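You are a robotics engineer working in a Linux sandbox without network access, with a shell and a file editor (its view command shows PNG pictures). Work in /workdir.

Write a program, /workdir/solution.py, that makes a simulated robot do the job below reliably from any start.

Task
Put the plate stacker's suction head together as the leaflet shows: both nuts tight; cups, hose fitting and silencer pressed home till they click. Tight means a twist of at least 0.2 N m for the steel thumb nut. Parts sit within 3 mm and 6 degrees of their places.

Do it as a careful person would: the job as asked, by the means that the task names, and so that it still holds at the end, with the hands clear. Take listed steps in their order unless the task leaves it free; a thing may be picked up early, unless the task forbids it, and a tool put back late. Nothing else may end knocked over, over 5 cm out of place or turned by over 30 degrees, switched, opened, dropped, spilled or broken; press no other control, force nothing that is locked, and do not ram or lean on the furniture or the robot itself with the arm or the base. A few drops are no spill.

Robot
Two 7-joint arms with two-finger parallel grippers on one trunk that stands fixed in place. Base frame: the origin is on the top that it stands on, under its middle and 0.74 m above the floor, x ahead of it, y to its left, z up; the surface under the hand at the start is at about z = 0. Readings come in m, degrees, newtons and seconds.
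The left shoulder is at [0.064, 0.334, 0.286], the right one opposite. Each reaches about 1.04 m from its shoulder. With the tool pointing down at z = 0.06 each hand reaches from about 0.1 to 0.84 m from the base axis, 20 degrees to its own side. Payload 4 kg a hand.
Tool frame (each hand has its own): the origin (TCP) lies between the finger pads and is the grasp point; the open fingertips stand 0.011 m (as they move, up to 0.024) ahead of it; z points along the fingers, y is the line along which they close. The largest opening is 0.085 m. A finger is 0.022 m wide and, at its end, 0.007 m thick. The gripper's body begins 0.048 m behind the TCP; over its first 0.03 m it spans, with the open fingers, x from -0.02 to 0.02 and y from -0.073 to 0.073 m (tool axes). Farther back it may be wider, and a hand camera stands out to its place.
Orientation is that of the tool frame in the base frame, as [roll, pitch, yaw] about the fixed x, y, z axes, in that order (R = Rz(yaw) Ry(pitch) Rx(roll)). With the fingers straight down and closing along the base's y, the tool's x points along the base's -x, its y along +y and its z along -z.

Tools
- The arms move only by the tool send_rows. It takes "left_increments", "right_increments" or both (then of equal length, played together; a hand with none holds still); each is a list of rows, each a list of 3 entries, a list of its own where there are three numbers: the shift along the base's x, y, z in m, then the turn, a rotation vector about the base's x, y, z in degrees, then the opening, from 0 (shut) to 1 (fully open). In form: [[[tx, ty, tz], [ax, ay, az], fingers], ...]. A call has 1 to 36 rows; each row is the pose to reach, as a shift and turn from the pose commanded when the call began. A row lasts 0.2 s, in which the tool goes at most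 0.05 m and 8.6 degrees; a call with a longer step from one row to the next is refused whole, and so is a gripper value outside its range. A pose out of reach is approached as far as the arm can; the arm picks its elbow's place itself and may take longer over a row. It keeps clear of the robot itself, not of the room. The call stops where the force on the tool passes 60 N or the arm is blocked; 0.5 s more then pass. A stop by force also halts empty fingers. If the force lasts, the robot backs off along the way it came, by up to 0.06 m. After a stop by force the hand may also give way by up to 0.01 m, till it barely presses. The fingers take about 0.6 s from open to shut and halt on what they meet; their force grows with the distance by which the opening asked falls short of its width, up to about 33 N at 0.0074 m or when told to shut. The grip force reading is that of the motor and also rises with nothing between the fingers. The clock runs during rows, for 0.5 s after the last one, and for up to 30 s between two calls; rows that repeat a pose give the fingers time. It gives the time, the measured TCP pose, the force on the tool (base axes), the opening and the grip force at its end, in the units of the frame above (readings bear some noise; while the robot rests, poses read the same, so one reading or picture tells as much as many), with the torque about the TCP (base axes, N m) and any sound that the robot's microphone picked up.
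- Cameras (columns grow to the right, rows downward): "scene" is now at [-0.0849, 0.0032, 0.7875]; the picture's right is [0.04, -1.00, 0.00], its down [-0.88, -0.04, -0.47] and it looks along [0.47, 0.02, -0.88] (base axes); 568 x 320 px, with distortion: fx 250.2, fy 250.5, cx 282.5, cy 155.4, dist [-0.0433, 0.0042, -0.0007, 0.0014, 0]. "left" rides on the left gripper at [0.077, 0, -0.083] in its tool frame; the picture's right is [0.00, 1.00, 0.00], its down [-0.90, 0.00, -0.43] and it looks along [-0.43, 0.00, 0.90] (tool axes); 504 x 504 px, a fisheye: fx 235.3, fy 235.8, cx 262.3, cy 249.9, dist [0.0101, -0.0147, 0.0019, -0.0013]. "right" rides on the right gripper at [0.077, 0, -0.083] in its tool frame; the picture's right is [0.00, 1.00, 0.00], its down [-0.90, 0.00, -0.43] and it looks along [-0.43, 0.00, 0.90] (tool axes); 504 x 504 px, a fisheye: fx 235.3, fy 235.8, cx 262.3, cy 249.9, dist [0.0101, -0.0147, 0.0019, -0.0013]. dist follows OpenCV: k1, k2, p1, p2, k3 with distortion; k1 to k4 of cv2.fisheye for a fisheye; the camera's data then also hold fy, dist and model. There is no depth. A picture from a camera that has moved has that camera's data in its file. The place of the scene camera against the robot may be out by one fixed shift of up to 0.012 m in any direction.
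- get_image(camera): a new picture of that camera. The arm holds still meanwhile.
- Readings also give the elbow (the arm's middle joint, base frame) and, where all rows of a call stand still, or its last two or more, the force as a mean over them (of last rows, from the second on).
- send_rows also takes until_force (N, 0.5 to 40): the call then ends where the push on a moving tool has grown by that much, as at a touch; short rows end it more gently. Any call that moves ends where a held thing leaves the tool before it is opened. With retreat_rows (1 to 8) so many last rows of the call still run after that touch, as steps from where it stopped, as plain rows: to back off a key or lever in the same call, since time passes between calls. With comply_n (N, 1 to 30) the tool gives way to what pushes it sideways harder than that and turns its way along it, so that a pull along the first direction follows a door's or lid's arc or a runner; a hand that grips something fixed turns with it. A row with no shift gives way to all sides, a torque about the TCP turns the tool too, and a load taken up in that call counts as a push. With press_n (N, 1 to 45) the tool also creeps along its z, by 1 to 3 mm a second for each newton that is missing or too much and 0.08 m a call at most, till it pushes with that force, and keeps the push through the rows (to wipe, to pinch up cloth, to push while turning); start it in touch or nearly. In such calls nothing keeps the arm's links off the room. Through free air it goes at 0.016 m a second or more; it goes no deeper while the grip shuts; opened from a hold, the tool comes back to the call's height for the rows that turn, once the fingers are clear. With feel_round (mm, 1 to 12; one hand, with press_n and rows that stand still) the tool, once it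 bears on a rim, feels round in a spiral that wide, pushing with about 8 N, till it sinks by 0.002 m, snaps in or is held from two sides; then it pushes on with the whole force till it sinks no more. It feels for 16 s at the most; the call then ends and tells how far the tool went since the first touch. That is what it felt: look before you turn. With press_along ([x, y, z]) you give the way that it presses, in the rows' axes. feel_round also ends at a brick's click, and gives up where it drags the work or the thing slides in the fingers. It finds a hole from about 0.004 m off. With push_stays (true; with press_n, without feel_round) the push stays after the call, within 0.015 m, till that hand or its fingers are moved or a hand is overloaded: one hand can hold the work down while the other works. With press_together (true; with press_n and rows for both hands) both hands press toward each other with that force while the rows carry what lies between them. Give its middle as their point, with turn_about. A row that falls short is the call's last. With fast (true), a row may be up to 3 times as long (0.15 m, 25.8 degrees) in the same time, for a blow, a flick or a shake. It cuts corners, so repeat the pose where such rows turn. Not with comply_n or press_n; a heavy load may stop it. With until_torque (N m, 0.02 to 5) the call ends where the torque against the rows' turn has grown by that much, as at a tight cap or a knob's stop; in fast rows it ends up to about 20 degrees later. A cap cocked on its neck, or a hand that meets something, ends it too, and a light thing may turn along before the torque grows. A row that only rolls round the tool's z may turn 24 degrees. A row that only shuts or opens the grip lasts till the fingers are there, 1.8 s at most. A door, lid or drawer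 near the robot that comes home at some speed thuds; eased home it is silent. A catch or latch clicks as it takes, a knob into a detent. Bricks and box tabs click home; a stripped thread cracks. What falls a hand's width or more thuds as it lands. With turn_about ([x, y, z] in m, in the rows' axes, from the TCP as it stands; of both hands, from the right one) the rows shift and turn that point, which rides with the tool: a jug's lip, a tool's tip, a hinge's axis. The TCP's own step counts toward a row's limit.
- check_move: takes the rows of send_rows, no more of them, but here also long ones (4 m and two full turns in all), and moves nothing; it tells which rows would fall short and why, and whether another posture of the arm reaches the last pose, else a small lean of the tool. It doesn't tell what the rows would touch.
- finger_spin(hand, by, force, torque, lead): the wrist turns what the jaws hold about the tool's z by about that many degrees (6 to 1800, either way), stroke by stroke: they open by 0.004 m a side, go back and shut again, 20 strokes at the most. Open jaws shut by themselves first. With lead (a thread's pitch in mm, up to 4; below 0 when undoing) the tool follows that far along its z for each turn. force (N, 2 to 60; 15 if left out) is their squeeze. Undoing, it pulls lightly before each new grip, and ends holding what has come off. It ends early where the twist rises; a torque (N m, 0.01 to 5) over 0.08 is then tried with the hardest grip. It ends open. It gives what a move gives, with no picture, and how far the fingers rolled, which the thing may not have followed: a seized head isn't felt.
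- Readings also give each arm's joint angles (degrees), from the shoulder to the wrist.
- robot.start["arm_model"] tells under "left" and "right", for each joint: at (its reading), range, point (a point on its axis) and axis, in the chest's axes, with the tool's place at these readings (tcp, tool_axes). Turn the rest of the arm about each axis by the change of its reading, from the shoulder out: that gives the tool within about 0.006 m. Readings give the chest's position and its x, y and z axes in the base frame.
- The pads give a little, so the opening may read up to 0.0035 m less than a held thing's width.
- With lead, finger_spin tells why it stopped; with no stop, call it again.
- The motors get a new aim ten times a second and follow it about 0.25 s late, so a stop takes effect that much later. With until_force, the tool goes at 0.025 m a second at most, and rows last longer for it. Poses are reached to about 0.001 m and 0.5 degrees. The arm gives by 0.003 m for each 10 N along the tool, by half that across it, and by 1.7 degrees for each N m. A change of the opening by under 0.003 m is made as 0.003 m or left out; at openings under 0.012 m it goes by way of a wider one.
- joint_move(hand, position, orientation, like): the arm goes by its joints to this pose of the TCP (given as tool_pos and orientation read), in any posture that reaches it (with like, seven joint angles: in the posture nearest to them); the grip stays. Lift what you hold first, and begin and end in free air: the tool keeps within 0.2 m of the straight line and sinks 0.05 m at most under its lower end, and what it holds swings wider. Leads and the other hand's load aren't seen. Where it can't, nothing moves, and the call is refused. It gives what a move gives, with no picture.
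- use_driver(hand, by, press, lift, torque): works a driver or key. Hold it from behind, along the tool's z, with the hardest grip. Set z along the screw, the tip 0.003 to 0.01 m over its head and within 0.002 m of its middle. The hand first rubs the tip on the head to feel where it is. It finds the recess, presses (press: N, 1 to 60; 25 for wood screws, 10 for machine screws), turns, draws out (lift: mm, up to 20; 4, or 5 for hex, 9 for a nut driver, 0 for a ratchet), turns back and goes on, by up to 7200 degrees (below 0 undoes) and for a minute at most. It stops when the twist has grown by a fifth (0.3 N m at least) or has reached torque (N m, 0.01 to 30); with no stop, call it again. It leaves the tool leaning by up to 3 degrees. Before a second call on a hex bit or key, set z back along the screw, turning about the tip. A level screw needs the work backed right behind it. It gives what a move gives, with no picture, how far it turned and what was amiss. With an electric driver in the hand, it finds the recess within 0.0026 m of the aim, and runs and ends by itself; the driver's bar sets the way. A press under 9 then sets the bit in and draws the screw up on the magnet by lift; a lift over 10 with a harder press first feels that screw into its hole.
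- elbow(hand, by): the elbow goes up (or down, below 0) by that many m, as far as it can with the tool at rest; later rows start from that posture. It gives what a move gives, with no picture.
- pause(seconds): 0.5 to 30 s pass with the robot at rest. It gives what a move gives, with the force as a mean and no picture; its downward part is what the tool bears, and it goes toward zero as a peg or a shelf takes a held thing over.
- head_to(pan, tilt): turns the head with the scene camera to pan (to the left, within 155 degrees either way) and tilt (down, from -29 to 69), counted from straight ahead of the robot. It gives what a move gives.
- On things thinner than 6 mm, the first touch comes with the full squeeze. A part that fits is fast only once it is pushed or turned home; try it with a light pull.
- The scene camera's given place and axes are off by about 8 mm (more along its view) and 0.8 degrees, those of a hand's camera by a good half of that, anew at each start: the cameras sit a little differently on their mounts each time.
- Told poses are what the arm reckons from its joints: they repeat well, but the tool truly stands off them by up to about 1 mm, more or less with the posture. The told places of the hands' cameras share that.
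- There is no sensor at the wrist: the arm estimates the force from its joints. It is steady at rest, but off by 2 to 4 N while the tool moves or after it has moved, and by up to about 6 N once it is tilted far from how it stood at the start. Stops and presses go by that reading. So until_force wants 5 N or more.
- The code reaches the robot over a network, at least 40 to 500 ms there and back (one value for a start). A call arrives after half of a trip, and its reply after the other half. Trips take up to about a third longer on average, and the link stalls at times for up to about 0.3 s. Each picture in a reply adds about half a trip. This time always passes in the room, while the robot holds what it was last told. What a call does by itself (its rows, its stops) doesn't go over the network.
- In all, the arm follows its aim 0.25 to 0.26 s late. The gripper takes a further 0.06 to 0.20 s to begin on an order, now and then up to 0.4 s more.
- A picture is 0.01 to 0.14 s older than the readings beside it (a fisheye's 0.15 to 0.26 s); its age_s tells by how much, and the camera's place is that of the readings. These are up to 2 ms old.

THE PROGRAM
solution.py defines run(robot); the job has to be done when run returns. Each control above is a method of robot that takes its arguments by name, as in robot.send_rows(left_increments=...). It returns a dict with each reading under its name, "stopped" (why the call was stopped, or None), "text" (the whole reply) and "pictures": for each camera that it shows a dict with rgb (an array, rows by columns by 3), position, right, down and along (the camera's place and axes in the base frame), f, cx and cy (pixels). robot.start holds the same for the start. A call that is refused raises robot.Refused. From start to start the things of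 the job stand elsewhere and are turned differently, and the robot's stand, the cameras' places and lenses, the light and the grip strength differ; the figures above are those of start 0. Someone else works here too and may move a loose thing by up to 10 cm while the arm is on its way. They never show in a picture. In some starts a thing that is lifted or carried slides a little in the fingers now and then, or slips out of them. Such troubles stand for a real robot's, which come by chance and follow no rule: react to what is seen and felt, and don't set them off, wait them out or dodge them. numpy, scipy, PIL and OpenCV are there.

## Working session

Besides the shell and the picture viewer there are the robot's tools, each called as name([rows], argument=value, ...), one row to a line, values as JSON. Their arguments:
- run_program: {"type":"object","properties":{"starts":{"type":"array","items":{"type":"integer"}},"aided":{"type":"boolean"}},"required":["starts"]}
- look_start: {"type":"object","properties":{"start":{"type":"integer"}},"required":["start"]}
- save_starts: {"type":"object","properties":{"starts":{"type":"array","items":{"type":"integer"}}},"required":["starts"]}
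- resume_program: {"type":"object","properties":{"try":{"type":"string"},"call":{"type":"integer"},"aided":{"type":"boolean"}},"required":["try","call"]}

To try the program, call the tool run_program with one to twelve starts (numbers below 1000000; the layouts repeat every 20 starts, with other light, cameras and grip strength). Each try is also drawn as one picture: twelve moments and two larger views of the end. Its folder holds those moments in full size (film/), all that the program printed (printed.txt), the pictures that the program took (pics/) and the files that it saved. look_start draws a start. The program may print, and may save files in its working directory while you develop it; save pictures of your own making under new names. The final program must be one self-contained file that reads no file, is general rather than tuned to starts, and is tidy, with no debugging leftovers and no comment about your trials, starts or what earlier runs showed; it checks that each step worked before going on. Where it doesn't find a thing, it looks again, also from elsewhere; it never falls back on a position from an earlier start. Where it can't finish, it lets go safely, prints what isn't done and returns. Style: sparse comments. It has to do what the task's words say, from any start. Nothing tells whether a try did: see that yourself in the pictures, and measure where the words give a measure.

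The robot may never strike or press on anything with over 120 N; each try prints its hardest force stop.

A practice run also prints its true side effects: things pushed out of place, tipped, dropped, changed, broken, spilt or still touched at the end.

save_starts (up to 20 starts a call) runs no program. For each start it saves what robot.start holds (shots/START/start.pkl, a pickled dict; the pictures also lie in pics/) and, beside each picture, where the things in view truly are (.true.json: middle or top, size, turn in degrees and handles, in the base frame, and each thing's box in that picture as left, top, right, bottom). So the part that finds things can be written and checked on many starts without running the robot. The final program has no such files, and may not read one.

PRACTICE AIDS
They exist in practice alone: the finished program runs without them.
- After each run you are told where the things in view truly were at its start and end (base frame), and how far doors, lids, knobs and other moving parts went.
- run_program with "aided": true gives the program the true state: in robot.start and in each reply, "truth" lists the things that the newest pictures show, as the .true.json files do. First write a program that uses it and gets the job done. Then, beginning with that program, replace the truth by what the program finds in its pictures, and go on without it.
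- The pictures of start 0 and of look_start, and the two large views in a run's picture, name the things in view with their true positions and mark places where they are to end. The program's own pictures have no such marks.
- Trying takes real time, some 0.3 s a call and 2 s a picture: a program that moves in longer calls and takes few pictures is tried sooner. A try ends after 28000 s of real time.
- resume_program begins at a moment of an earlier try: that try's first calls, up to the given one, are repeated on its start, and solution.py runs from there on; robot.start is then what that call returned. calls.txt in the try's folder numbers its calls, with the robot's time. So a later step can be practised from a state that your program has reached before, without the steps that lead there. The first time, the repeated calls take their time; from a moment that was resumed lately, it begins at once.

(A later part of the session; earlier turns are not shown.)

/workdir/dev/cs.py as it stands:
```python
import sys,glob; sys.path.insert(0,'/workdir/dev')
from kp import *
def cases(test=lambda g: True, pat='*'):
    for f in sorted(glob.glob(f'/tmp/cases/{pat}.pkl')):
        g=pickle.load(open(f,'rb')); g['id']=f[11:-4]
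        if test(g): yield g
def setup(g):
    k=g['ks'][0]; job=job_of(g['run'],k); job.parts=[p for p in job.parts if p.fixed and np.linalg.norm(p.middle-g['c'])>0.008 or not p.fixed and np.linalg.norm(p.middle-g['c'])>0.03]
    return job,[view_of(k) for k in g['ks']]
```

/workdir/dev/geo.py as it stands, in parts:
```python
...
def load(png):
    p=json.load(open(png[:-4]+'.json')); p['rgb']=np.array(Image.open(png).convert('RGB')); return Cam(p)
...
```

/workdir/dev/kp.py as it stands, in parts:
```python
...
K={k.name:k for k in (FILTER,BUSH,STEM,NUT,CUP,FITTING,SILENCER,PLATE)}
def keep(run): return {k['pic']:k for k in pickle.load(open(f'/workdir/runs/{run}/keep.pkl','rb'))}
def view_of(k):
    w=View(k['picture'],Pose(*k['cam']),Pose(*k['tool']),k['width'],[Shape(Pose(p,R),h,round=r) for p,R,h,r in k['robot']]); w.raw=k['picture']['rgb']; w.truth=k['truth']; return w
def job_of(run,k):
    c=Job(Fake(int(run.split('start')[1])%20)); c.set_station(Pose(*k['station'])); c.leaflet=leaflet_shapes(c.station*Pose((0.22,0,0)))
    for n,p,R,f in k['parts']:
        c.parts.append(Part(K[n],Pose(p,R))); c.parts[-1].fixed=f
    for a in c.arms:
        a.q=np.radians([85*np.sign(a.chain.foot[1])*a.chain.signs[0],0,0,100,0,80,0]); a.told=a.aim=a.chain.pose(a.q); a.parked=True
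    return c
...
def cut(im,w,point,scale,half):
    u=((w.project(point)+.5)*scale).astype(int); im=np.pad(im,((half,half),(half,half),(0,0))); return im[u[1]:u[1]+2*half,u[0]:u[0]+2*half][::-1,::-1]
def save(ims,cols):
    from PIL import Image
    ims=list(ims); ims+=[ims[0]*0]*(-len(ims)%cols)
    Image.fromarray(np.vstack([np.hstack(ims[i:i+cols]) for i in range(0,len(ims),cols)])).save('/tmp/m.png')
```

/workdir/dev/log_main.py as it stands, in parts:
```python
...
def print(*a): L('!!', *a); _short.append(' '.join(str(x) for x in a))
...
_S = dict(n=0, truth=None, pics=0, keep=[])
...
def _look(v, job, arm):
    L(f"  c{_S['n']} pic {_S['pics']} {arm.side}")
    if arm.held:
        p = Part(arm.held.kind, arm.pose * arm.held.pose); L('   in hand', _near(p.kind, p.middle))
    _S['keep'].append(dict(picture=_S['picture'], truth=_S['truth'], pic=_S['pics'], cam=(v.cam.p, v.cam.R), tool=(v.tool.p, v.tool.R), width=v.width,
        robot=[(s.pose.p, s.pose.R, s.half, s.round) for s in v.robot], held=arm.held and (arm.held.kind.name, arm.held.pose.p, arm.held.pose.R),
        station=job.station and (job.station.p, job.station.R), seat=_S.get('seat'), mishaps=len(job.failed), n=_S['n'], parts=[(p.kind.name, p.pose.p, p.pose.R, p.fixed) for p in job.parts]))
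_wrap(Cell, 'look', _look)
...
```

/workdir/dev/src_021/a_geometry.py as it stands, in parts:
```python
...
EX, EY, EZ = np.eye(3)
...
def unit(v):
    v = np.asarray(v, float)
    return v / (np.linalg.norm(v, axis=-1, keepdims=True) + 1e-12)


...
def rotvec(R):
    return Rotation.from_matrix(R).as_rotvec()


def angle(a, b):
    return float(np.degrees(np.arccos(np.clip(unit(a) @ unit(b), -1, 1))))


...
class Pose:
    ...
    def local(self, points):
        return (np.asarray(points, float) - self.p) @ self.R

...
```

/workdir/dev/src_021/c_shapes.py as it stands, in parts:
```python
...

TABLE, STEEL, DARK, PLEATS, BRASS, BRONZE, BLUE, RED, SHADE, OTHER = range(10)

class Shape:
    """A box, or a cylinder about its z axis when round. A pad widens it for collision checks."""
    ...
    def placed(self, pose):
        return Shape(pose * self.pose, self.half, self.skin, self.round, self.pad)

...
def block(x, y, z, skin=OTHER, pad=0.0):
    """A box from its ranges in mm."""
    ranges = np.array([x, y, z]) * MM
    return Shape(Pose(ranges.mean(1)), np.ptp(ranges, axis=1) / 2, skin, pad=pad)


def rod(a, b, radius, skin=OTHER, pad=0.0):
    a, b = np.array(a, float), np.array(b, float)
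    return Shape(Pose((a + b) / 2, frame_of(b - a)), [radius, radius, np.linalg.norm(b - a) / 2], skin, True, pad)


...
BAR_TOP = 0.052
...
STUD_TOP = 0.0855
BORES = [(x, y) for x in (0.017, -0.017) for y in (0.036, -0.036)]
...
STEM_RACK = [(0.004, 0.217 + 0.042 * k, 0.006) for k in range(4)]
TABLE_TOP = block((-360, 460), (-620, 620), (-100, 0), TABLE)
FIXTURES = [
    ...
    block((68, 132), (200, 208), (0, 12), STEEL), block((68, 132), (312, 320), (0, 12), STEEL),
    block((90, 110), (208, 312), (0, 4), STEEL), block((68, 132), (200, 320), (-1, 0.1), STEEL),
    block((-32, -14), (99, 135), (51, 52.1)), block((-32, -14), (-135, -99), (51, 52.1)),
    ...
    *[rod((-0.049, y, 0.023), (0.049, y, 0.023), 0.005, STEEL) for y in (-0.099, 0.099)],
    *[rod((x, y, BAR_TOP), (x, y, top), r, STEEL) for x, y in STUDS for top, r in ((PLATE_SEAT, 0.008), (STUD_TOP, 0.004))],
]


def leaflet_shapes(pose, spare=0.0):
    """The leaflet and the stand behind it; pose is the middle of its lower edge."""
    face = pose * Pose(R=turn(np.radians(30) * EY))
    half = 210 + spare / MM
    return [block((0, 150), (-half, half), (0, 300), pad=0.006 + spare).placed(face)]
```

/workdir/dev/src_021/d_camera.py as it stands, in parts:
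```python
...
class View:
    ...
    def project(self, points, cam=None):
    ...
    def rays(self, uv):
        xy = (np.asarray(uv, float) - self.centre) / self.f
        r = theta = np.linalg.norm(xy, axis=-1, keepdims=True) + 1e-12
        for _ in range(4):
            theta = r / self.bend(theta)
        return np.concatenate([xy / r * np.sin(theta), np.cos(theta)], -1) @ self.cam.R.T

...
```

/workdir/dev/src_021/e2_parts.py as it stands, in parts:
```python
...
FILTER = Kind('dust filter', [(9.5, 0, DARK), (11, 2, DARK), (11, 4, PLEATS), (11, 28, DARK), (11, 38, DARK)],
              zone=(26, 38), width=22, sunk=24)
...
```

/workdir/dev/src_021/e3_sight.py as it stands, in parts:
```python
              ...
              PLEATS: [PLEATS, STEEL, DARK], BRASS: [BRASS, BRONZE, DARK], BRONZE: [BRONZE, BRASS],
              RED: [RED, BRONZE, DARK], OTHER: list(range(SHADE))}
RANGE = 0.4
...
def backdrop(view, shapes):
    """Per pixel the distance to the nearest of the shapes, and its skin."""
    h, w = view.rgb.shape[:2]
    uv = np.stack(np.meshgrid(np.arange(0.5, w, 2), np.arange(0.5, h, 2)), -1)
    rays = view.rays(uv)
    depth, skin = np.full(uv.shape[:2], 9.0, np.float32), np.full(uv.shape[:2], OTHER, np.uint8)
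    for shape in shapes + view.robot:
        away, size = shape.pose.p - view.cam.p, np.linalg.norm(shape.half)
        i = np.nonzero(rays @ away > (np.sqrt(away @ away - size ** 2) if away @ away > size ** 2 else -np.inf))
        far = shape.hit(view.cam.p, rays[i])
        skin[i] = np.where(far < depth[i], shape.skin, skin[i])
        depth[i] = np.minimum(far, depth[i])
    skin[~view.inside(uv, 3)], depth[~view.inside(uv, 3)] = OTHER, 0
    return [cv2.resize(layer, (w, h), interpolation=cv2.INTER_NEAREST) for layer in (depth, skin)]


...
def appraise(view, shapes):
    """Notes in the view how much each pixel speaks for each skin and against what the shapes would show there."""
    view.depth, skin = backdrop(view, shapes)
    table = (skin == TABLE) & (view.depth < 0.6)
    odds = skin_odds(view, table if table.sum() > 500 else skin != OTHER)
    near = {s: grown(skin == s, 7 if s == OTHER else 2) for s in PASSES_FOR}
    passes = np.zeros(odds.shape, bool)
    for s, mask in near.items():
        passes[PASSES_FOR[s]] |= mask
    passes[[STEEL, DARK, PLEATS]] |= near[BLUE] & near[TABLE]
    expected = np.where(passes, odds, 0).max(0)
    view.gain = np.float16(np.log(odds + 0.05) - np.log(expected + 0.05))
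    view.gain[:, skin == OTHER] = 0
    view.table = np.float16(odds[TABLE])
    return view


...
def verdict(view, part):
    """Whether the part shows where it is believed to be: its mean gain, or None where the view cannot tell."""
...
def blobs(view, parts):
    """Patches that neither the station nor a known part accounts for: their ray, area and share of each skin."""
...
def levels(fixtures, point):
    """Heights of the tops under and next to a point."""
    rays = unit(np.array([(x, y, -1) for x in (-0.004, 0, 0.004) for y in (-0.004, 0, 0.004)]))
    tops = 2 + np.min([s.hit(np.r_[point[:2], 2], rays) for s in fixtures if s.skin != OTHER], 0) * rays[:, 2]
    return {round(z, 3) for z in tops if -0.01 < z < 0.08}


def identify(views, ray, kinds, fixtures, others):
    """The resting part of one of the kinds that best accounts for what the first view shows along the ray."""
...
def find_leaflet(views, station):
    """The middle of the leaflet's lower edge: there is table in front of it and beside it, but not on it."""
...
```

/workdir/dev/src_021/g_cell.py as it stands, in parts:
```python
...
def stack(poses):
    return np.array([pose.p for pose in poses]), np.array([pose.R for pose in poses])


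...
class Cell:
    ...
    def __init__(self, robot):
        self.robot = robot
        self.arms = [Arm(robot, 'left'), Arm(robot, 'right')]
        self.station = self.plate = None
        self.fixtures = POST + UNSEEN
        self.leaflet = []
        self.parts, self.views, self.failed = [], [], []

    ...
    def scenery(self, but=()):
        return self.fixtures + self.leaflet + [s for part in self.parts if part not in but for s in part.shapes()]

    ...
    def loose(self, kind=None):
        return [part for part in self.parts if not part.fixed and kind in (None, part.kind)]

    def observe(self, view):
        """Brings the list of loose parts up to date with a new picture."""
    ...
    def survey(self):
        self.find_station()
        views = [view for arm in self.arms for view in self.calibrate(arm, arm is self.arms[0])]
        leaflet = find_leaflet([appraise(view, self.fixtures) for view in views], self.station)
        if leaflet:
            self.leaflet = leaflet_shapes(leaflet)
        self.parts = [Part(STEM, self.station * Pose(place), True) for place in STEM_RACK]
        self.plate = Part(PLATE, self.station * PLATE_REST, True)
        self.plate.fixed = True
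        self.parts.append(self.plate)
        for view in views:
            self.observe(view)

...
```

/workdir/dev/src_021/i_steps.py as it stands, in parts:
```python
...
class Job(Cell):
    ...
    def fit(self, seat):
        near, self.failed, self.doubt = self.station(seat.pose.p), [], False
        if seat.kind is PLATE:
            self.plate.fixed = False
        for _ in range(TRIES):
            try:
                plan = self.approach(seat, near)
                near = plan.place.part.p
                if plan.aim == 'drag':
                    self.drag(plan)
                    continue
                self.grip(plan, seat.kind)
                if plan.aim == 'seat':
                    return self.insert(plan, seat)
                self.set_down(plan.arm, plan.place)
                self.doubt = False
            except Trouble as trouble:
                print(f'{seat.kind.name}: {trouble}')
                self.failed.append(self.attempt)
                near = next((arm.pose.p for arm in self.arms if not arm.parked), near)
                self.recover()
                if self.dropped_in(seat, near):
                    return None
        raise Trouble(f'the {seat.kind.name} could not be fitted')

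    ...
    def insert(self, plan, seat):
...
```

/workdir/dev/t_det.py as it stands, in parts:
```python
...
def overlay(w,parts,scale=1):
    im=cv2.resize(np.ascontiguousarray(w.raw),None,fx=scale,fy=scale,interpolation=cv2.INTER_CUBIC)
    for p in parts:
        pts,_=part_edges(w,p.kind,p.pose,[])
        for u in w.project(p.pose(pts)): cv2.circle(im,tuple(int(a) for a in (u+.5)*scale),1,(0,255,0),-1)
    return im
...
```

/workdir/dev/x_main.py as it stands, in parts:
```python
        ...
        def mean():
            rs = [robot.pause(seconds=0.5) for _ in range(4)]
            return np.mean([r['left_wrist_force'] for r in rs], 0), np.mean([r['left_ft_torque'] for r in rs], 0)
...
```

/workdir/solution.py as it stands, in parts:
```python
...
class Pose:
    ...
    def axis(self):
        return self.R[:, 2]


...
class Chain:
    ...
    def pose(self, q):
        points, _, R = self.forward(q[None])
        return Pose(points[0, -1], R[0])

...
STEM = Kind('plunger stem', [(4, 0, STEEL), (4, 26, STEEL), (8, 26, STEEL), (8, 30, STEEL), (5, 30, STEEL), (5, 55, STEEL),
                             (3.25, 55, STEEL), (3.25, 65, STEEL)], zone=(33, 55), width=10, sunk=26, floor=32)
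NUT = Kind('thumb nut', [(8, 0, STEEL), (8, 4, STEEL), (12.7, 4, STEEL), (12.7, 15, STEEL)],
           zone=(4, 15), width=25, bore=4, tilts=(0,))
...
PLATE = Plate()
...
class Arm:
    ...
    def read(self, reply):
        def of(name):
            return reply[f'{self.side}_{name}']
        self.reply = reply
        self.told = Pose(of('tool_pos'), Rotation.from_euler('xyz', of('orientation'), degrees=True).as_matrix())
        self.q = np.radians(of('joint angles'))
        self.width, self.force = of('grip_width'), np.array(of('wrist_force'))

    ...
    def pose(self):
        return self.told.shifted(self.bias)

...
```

View /tmp/m.png

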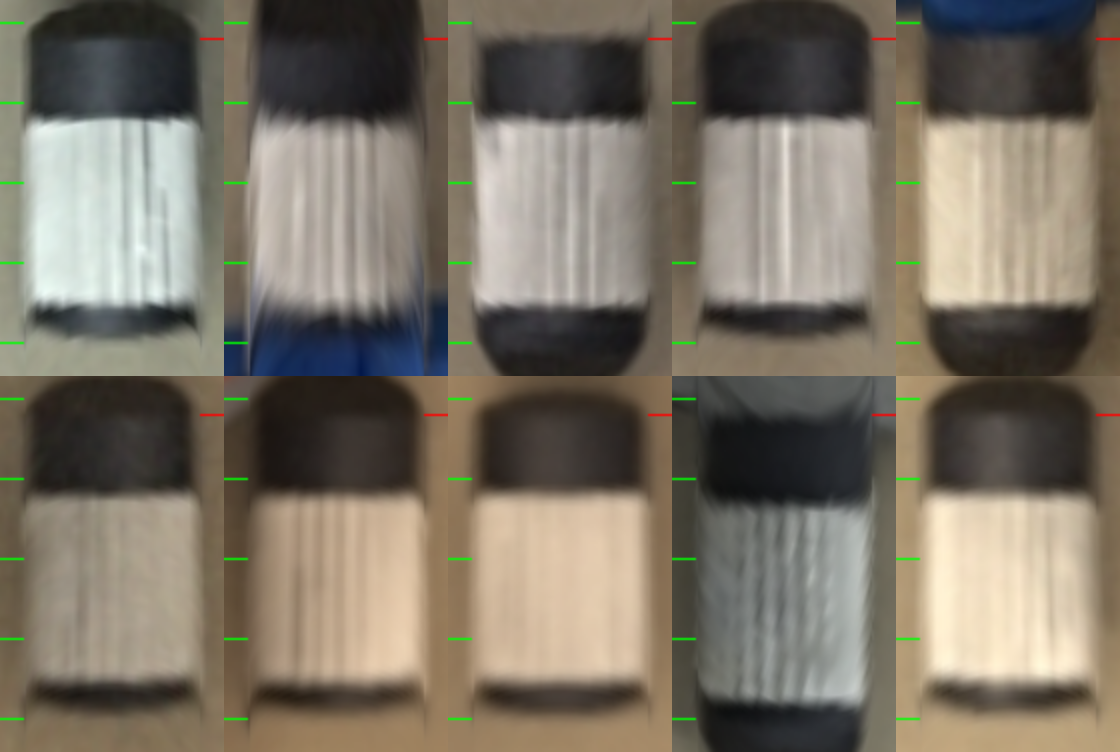

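```bash
cd /workdir; cat > /tmp/fl.py <<'E'
import sys; sys.path.insert(0,'/workdir/dev')
from cs import *
def flats(view, skin):
    h,w=skin.shape
    uv=np.stack(np.meshgrid(np.arange(0.5,w,2),np.arange(0.5,h,2)),-1)
    height=np.float32(view.cam.p[2]+view.depth[::2,::2]*view.rays(uv)[...,2])
    flat=(cv2.morphologyEx(height,cv2.MORPH_GRADIENT,np.ones((3,3)))<5e-5)&np.isin(skin[::2,::2],(STEEL,DARK))&(height>0.01)
    flat=cv2.resize(np.uint8(flat),(w,h),interpolation=cv2.INTER_NEAREST)
    n,labels=cv2.connectedComponents(flat)
    light=np.log(view.rgb+4).mean(-1); res=np.zeros((h,w),np.float32)
    for i in range(1,n):
        r,c=np.nonzero(labels==i)
        if len(r)<800: continue
        x,y=(c-c.mean())/100,(r-r.mean())/100
        A=np.column_stack([x**a*y**b for a in range(4) for b in range(4-a)]); v=light[r,c]; e=v-np.median(v)
        for s in (0.3,0.15,0.08,0.05):
            wt=1/(1+(e/s)**2)**2
            e=v-A@np.linalg.solve((A.T*wt)@A+1e-2*np.eye(A.shape[1]),(A.T*wt)@v)
        res[r,c]=e+1e-6
    return res
ims=[]
for run,n in eval(sys.argv[1]):
    k=keep(run)[n]; job=job_of(run,k); w=view_of(k); w.depth,skin=backdrop(w,job.scenery(job.loose()))
    res=flats(w,skin); im=w.raw.copy(); m=res!=0
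    im[m]=np.uint8(np.clip(np.stack([255+res*600,255-np.abs(res)*600,255-res*600],-1),0,255))[m]
    ims+=[w.raw,im]
save(ims,4)
E
python /tmp/fl.py "[('021_start13',70),('021_start13',55),('021_start13',63),('021_start1',66),('021_start18',60),('021_start5',100)]"
```

```text
Traceback (most recent call last):
  File "/tmp/fl.py", line 23, in <module>
    k=keep(run)[n]; job=job_of(run,k); w=view_of(k); w.depth,skin=backdrop(w,job.scenery(job.loose()))
      ~~~~~~~~~^^^
KeyError: 100
```

View /tmp/m.png

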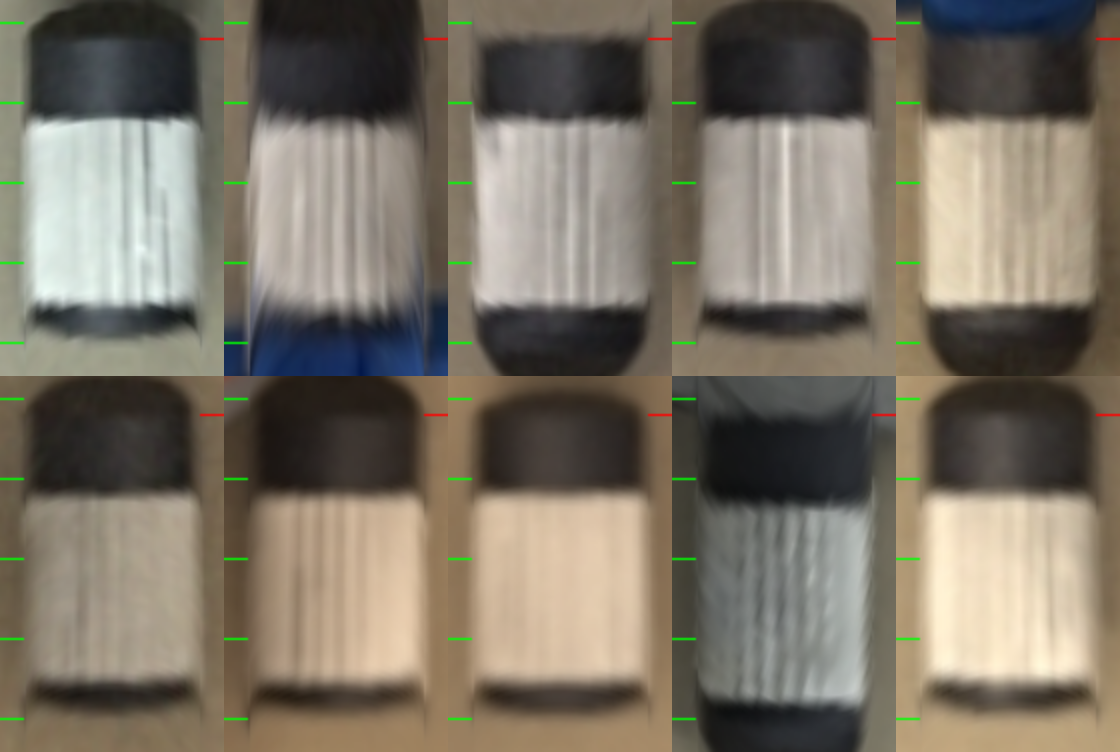

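```bash
cd /workdir; python /tmp/fl.py "[('021_start13',70),('021_start13',55),('021_start13',63),('021_start1',66),('021_start18',60),('021_start5',70)]" && python -c "
from PIL import Image
i=Image.open('/tmp/m.png'); i.resize((i.width*3//4,i.height*3//4)).save('/tmp/m.png')"
```

```text
(no output)
```

View /tmp/m.png

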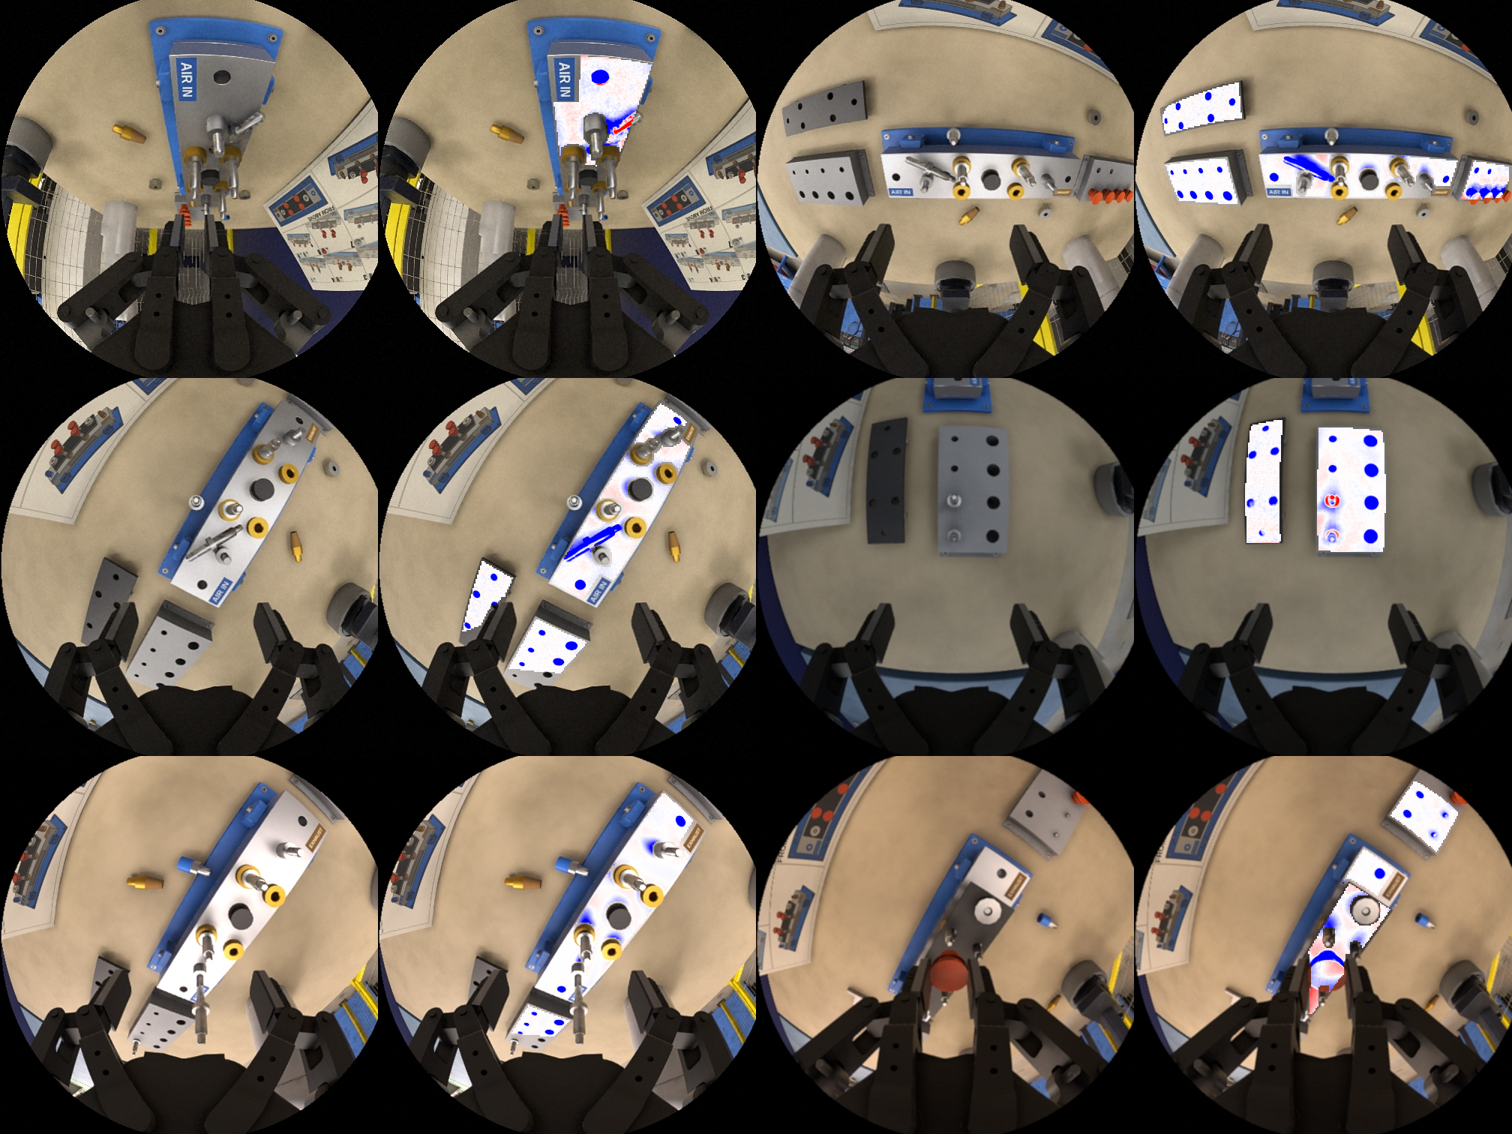

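```bash
cd /workdir; cat > /tmp/lf.py <<'E'
import sys; sys.path.insert(0,'/workdir/dev')
from cs import *
run='021_start4'; ks=keep(run); job=job_of(run,ks[11])
vs=[appraise(view_of(ks[n]),job.fixtures) for n in range(10,22)]
lf=find_leaflet(vs,job.station); print(job.station.local(lf.p), np.degrees(rotvec(lf.R)))
job.leaflet=leaflet_shapes(lf); ims=[]; c=np.array([0.49,-0.002,0.011])
for n in (11,12,14,21):
    w=view_of(ks[n]); job.observe(w); print(n,[(p.kind.name,np.round((p.middle-c)*1e3)) for p in job.loose(FILTER)],[(round(a*1e6),s.round(1)) for r,a,s in blobs(w,job.loose()) if angle(r,c-w.cam.p)<8])
    p=identify(job.views,unit(c-w.cam.p),[FILTER],job.scenery(job.loose()),job.loose()); print(p and (np.round((p.middle-c)*1e3),verdict(w,p)))
    raw=w.raw; ims.append(cut(overlay(w,[p] if p else [],3),w,c,3,150))
    g=np.float32(w.gain[[STEEL,DARK,PLEATS]].max(0)); w.raw=np.uint8(np.clip(np.dstack([128+g*40,128-abs(g)*20,128-g*40]),0,255)); ims.append(cut(overlay(w,[],3),w,c,3,150))
save(ims,4)
E
python /tmp/lf.py
```

```text
[ 0.22196892 -0.00590593  0.        ] [0.        0.        0.7991678]
11 [] []
None
12 [] []
None
14 [] []
None
21 [] []
(array([ 1.,  0., -0.]), 2.0774049758911133)
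```

View /tmp/m.png

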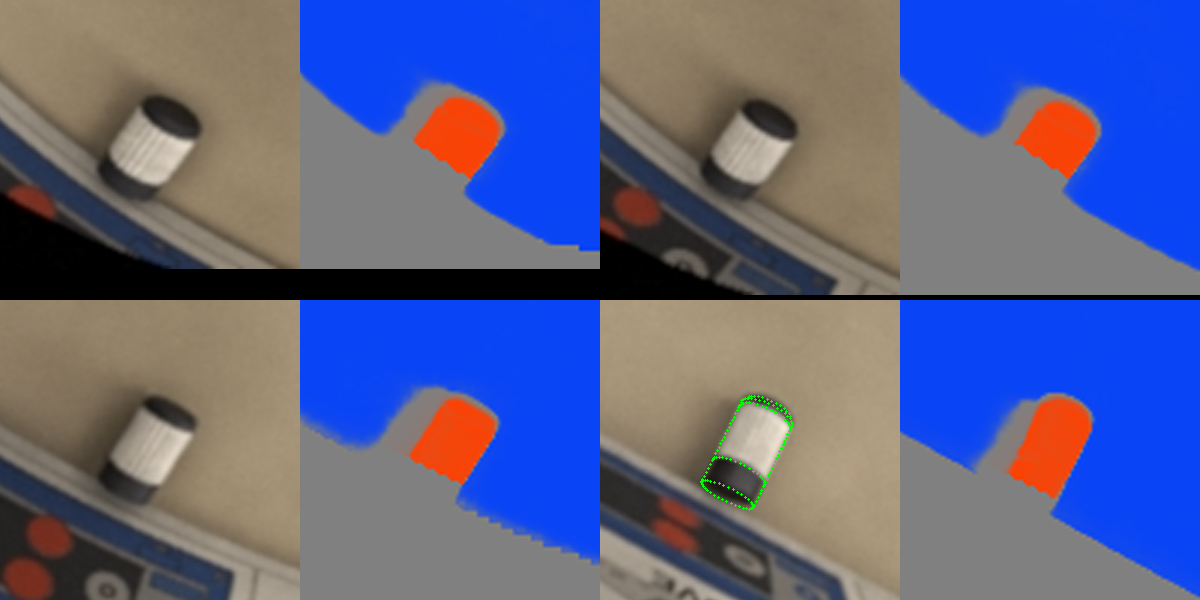

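```bash
cd /workdir; cat > /tmp/lf2.py <<'E'
import sys; sys.path.insert(0,'/workdir/dev')
from cs import *
run='021_start4'; ks=keep(run); c=np.array([0.49,-0.002,0.011])
for n in range(11,26):
    w=view_of(ks[n]); print(n,np.round((w.cam.p-ks[n]['station'][0])*1e3),round(np.linalg.norm(w.cam.p-c),3),w.project(c).round(), round(angle(w.cam.axis,-EZ)))
save([ks[n]['picture']['rgb'] for n in (11,12,13,14,21,15)],3)
E
python /tmp/lf2.py
```

```text
11 [ 75. -40. 245.] 0.267 [347.  39.] 31
12 [ 78. -38. 266.] 0.284 [341.  48.] 31
13 [ 63. -64. 260.] 0.284 [323.  83.] 16
14 [ 133. -110.  269.] 0.271 [255. 112.] 16
15 [ 24. 144. 265.] 0.371 [442. 212.] 31
16 [-114.  -58.  265.] 0.404 [466.  54.] 31
17 [140.  83. 269.] 0.302 [364. 268.] 16
18 [-142.   78.  270.] 0.451 [466. 289.] 16
19 [  45. -276.  266.] 0.367 [171. -35.] 31
20 [ 134. -310.  270.] 0.364 [124.  64.] 16
21 [ 282. -109.  269.] 0.275 [191. 230.] 16
22 [-121. -310.  270.] 0.481 [475. 293.] 16
23 [282.  91. 269.] 0.311 [334. 306.] 16
24 [-211. -102.  254.] 0.48 [286. 489.] 1
25 [ 258. -274.  265.] 0.336 [396.  20.] 31
```

View /tmp/m.png

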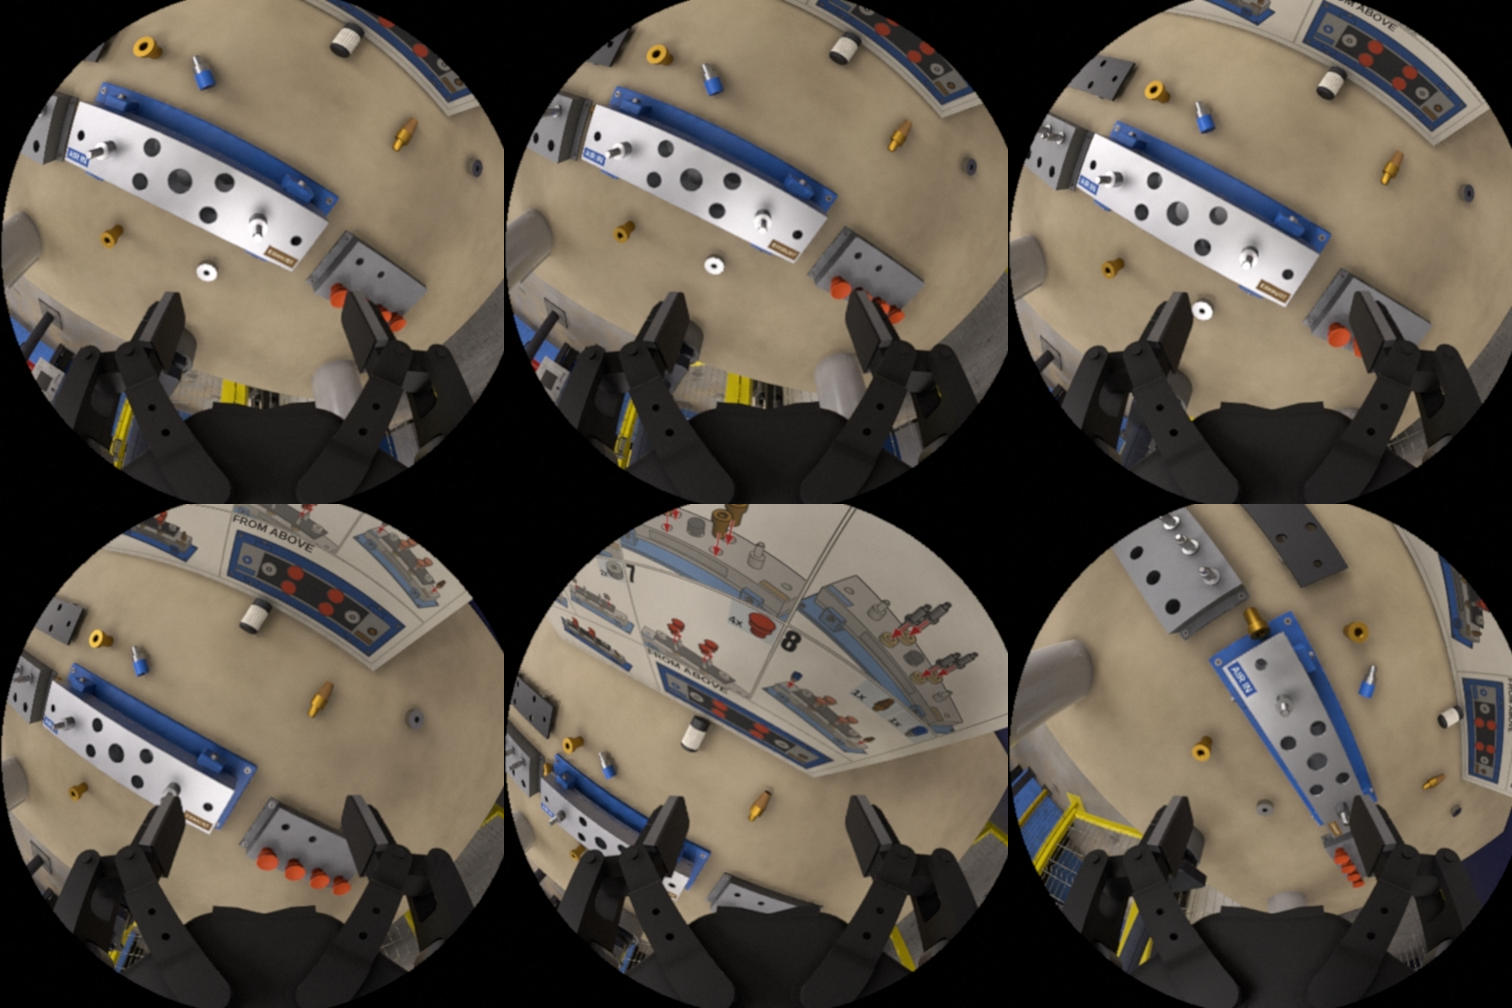

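```bash
cd /workdir; python - <<'E'
import re
def sub(f,a,b,n=1):
    s=open(f).read(); assert s.count(a)>=1,(f,a); open(f,'w').write(s.replace(a,b) if n==0 else s.replace(a,b,n))
f='src/c_shapes.py'
sub(f,"RED, SHADE, OTHER = range(10)","RED, SHADE, PAPER, OTHER = range(11)")
sub(f,"TABLE_TOP = block((-360, 460), (-620, 620), (-100, 0), TABLE)","TABLE_TOP = block((-350, 435), (-610, 610), (-100, 0), TABLE)\nPLATE_SHADOW = block((68, 132), (200, 320), (-1, 0.1), STEEL)")
sub(f,"block((90, 110), (208, 312), (0, 4), STEEL), block((68, 132), (200, 320), (-1, 0.1), STEEL),","block((90, 110), (208, 312), (0, 4), STEEL),")
sub(f,"""(STUD_TOP, 0.004))],
]""","""(STUD_TOP, 0.004))],
    *[rod((x, y, BAR_TOP), (x, y, BAR_TOP + 0.0002), 0.0085 if x else 0.0115, STEEL) for x, y in [(0, 0), *BORES]],
    *[rod((-0.044, y, 0.032), (-0.044, y, 0.0322), 0.0085, STEEL) for _, y, _ in STEM_RACK],
]""")
sub(f,"(0, 300), pad=0.006 + spare)","(0, 300), PAPER, 0.006 + spare)")
f='src/e3_sight.py'
sub(f,"RED: [RED, BRONZE, DARK], OTHER: list(range(SHADE))}","RED: [RED, BRONZE, DARK], PAPER: list(range(SHADE)), OTHER: list(range(SHADE))}")
sub(f,'''"""Per pixel the distance to the nearest of the shapes, and its skin."""''','''"""Per pixel the distance to the nearest of the shapes, its skin, and whether that is a raised level top."""''')
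sub(f,"""    return [cv2.resize(layer, (w, h), interpolation=cv2.INTER_NEAREST) for layer in (depth, skin)]
""","""    height = np.float32(view.cam.p[2] + depth * rays[..., 2])
    level = np.uint8((cv2.morphologyEx(height, cv2.MORPH_GRADIENT, np.ones((3, 3))) < 5e-5) & (height > 0.01))
    return [cv2.resize(layer, (w, h), interpolation=cv2.INTER_NEAREST) for layer in (depth, skin, level)]


def bare_tops(view, tops):
    \"\"\"How likely each pixel of the steel tops shows nothing but the top, whose shine changes smoothly; nan elsewhere.\"\"\"
    light, bare = np.log(view.rgb + 4).mean(-1), np.full(tops.shape, np.nan, np.float32)
    _, labels, stats, _ = cv2.connectedComponentsWithStats(np.uint8(tops))
    for label in 1 + np.flatnonzero(stats[1:, 4] > 800):
        at = np.nonzero(labels == label)
        y, x = ((axis - axis.mean()) / 100 for axis in at)
        terms = np.column_stack([x ** a * y ** b for a in range(4) for b in range(4 - a)])
        off = light[at] - np.median(light[at])
        for scale in (0.3, 0.15, 0.08, 0.05):
            weighted = terms.T / (1 + (off / scale) ** 2) ** 2
            off = light[at] - terms @ np.linalg.solve(weighted @ terms + 0.01 * np.eye(10), weighted @ light[at])
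        bare[at] = np.maximum(np.exp(-0.5 * (off / 0.08) ** 2), 0.5 * np.exp(-0.5 * (off / 0.28) ** 2) * (off < 0))
    return bare
""")
sub(f,"view.depth, skin = backdrop(view, shapes)","view.depth, skin, level = backdrop(view, shapes)")
sub(f,"table if table.sum() > 500 else skin != OTHER)","table if table.sum() > 500 else skin < PAPER)")
sub(f,"""    expected = np.where(passes, odds, 0).max(0)
""","""    bare = bare_tops(view, (level > 0) & np.isin(skin, (STEEL, DARK)) & ~near[OTHER])
    expected = np.where(passes, odds, 0).max(0) * np.nan_to_num(bare, nan=1)
    odds[[STEEL, DARK, PLEATS]] *= 1 - 0.7 * np.nan_to_num(bare) ** 2
""")
sub(f,"view.gain[:, skin == OTHER] = 0","view.gain[:, skin >= PAPER] = 0")
sub(f,"for s in fixtures if s.skin != OTHER]","for s in fixtures if s.skin < PAPER]")
f='src/g_cell.py'
sub(f,"""        self.leaflet = []
""","""        self.leaflet, self.shadow = [], []
""")
sub(f,"return self.fixtures + self.leaflet + [s for part","return self.fixtures + self.leaflet + self.shadow + [s for part")
sub(f,"""        self.parts.append(self.plate)
""","""        self.parts.append(self.plate)
        self.shadow = [PLATE_SHADOW.placed(self.station)]
""")
f='src/i_steps.py'
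sub(f,"self.plate.fixed = False","self.plate.fixed, self.shadow = False, []")
f='dev/kp.py'
sub(f,"c.leaflet=leaflet_shapes(c.station*Pose((0.22,0,0)))","c.leaflet=[Shape(Pose(p,R),h,PAPER,pad=0.006) for p,R,h in k['leaflet']] if 'leaflet' in k else leaflet_of(run,c)\n    if (k.get('seat') or 0)<9: c.shadow=[PLATE_SHADOW.placed(c.station)]")
sub(f,"def job_of(","""def leaflet_of(run,c):
    import os
    f=f'/tmp/cases/leaflet_{run}.p'
    if not os.path.exists(f):
        ks=keep(run); lf=find_leaflet([appraise(view_of(ks[n]),c.fixtures) for n in sorted(ks) if n>=10 and not ks[n]['held']][:24],c.station); pickle.dump((lf.p,lf.R),open(f,'wb'))
    return leaflet_shapes(Pose(*pickle.load(open(f,'rb'))))
def job_of(""")
sub('dev/log_main.py',"seat=_S.get('seat'),","seat=_S.get('seat'), leaflet=[(s.pose.p, s.pose.R, s.half) for s in job.leaflet],")
E
./build.sh; grep -n "OTHER\|skin != TABLE" src/g_cell.py src/h_planner.py src/i_steps.py | cut -c1-160
cat > dev/t_ph.py <<'E'
"""Phantoms: replays each free-handed picture of runs with the recorded parts and reports newly added parts that are not true."""
import sys; sys.path.insert(0,'/workdir/dev')
from cs import *
import solution as S
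calls=[0]; _id=S.identify
def idn(*a,**k): calls[0]+=1; return _id(*a,**k)
S.identify=idn
for run in sys.argv[2:]:
    ks=keep(run); t0=time.time(); nv=0; calls[0]=0
    for n in sorted(ks)[::int(sys.argv[1])]:
        k=ks[n]
        if n<10 or k['held'] or not k['truth']: continue
        job=job_of(run,k)
        for p in job.parts: p.sure=p.fixed or p.kind is STEM and p.pose.axis[2]>0.99 and abs(p.pose.p[2]-0.006)<0.002
        before=list(job.parts); w=job.observe(view_of(k)); nv+=1
        T=[(t['name'].replace('steel ',''),np.array(t['centre'])) for t in k['truth']]
        for p in job.parts:
            if p not in before and p.kind in (NUT,STEM,FILTER,PLATE) and not any(np.linalg.norm(c-p.middle)<0.03 and K.get(nm) in (NUT,STEM,FILTER,PLATE) for nm,c in T):
                print(run,n,'phantom',p.kind.name,np.round(job.station.local(p.middle)*1e3),round(angle(p.pose.axis,EZ)),round(np.linalg.norm(p.middle-w.cam.p),2),round(verdict(w,p),1),len(T))
        for p in before:
            if p not in job.parts and p.sure and any(np.linalg.norm(c-p.middle)<0.004 for nm,c in T): print(run,n,'lost sure',p.kind.name,verdict(w,p))
    print(run,nv,'views',calls[0],'identify',round(time.time()-t0),'s',flush=True)
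E
(timeout 560 python dev/t_ph.py 3 021_start{1,13,5,7} > /tmp/a.txt & timeout 560 python dev/t_ph.py 3 021_start{18,4,11,15} > /tmp/b.txt; wait); cat /tmp/a.txt /tmp/b.txt
```

```text
src/h_planner.py:53:        raised = [s for s in shapes if s.skin != TABLE]
src/h_planner.py:91:    shapes = [s for s in cell.scenery([part]) if s.skin != TABLE] + [arm.column() for arm in cell.arms]
021_start1 11 phantom thumb nut [ -32. -238.   27.] 0 0.31 1.1 16
021_start1 59 phantom plunger stem [151. -62.   8.] 96 0.21 1.8 16
021_start1 74 phantom plunger stem [150. -67.   8.] 96 0.26 1.9 16
021_start1 86 phantom plunger stem [ 22. 300.  64.] 0 0.23 1.2 16
021_start1 86 phantom plunger stem [123. 294.  50.] 0 0.22 1.1 16
021_start1 110 phantom thumb nut [ -25. -329.   33.] 90 0.25 2.4 16
021_start1 110 phantom plunger stem [ -17. -283.   28.] 96 0.25 1.1 16
021_start1 113 phantom plunger stem [98. 18.  8.] 96 0.34 2.2 16
021_start1 119 phantom plunger stem [347. -64.   8.] 96 0.35 1.7 16
021_start1 140 phantom thumb nut [ 16. 108.  59.] 0 0.16 3.0 16
021_start1 143 phantom plunger stem [ 174. -151.    8.] 96 0.3 1.8 16
021_start1 176 phantom plunger stem [-210.  302.    8.] 96 0.25 2.4 16
021_start1 197 phantom plunger stem [  3.  10. 105.] 0 0.16 1.2 16
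021_start1 200 phantom plunger stem [  9. 280.  64.] 0 0.26 1.2 16
021_start1 212 phantom plunger stem [  4.  19. 105.] 0 0.18 1.6 16
021_start1 224 phantom plunger stem [ 16. 115.  60.] 96 0.15 1.0 16
021_start1 227 phantom plunger stem [  -0. -118.   60.] 96 0.17 1.3 16
021_start1 230 phantom plunger stem [  25. -104.   60.] 96 0.15 1.7 16
021_start1 68 views 183 identify 118 s
021_start13 47 phantom plunger stem [  11. -109.   60.] 96 0.26 1.8 16
021_start13 89 phantom plunger stem [-221.    3.    8.] 96 0.27 2.1 16
021_start13 98 phantom plunger stem [-222.    6.    8.] 96 0.26 1.9 16
021_start13 107 phantom plunger stem [-221.    4.    8.] 96 0.27 2.0 16
021_start13 116 phantom plunger stem [-221.   -3.    8.] 96 0.27 2.2 16
021_start13 125 phantom plunger stem [114. 262.  12.] 96 0.24 2.4 16
021_start13 149 phantom plunger stem [ 10. 112.  60.] 96 0.24 2.4 16
021_start13 155 phantom plunger stem [ -31. -285.   52.] 0 0.15 1.4 16
021_start13 57 views 193 identify 115 s
021_start5 17 views 54 identify 33 s
021_start7 44 phantom plunger stem [ 24. 336.  64.] 0 0.23 0.9 16
021_start7 59 phantom plunger stem [-115.  206.    8.] 96 0.28 2.2 16
021_start7 80 phantom plunger stem [ 293. -218.    8.] 96 0.35 2.2 16
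021_start7 98 phantom plunger stem [ 307. -207.    8.] 96 0.33 2.0 16
021_start7 101 phantom thumb nut [ -19. -320.   27.] 0 0.24 1.0 16
021_start7 107 phantom thumb nut [27. 88. 65.] 90 0.19 1.8 16
021_start7 110 phantom plunger stem [19. 92. 60.] 96 0.18 2.2 16
021_start7 140 phantom plunger stem [ 14.  10. 105.] 0 0.16 1.9 16
021_start7 140 phantom plunger stem [  8. -56. 105.] 0 0.14 1.3 16
021_start7 161 phantom plunger stem [ 326. -282.    8.] 96 0.32 2.7 16
021_start7 164 phantom plunger stem [ 14.   8. 105.] 0 0.16 2.1 16
021_start7 164 phantom plunger stem [  8. -57. 105.] 180 0.14 1.0 16
021_start7 173 phantom plunger stem [ 17. -98.  60.] 96 0.17 1.4 16
021_start7 176 phantom plunger stem [ 306. -225.    8.] 96 0.27 2.3 16
021_start7 182 phantom plunger stem [  23. -108.   60.] 96 0.16 2.0 16
021_start7 182 phantom plunger stem [  28. -121.   84.] 0 0.13 1.8 16
021_start7 45 views 103 identify 75 s
021_start18 38 phantom thumb nut [ -45. -234.   33.] 90 0.25 1.8 16
021_start18 80 phantom plunger stem [ 32. 333.   8.] 96 0.35 1.2 16
021_start18 29 views 92 identify 54 s
021_start4 74 phantom dust filter [  9. 107.  63.] 90 0.15 1.6 16
021_start4 104 phantom thumb nut [  14. -100.   65.] 90 0.26 1.2 16
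021_start4 38 views 132 identify 80 s
021_start11 14 phantom thumb nut [ -50. -241.   33.] 90 0.19 1.6 16
021_start11 23 phantom thumb nut [  16. -105.   59.] 0 0.21 2.4 16
021_start11 24 views 67 identify 50 s
021_start15 17 phantom thumb nut [ 26. -94.  65.] 90 0.2 2.0 16
021_start15 80 phantom thumb nut [  16. -108.   59.] 0 0.16 3.0 16
021_start15 80 phantom thumb nut [ 11. 111.  65.] 90 0.24 2.1 16
021_start15 89 phantom thumb nut [ 282. -261.    7.] 0 0.19 1.5 16
021_start15 89 phantom thumb nut [ 315. -263.    7.] 0 0.21 1.4 16
021_start15 92 phantom thumb nut [ -27. -233.   27.] 0 0.2 1.0 16
021_start15 36 views 128 identify 66 s
```

```bash
cd /workdir; cat > dev/t_ph2.py <<'E'
import sys,re; sys.path.insert(0,'/workdir/dev')
from cs import *
ims=[]; last=None
for l in sys.stdin:
    m=re.match(r'(\S+) (\d+) phantom .*\[(.*)\]',l)
    if not m: continue
    run,n=m[1],int(m[2])
    if run!=last: ks=keep(run); last=run
    k=ks[n]; job=job_of(run,k); w=appraise(view_of(k),job.scenery(job.loose())); c=job.station(np.array(m[3].split(),float)*1e-3)
    a=cut(overlay(w,[],2),w,c,2,70).copy(); g=np.float32(w.gain[[STEEL,DARK,PLEATS]].max(0)); w.raw=np.uint8(np.clip(np.dstack([128+g*40,128-abs(g)*20,128-g*40]),0,255))
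    cv2.putText(a,f'{run[9:]}:{n}',(2,12),0,.45,(0,255,0)); ims.append(np.hstack([a,cut(overlay(w,[],2),w,c,2,70)]))
save(ims,5)
E
cat /tmp/a.txt /tmp/b.txt | grep phantom | awk '{k=$1$2; if(!(k in s)){s[k]=1; print}}' | head -45 | python dev/t_ph2.py
```

```text
(no output)
```

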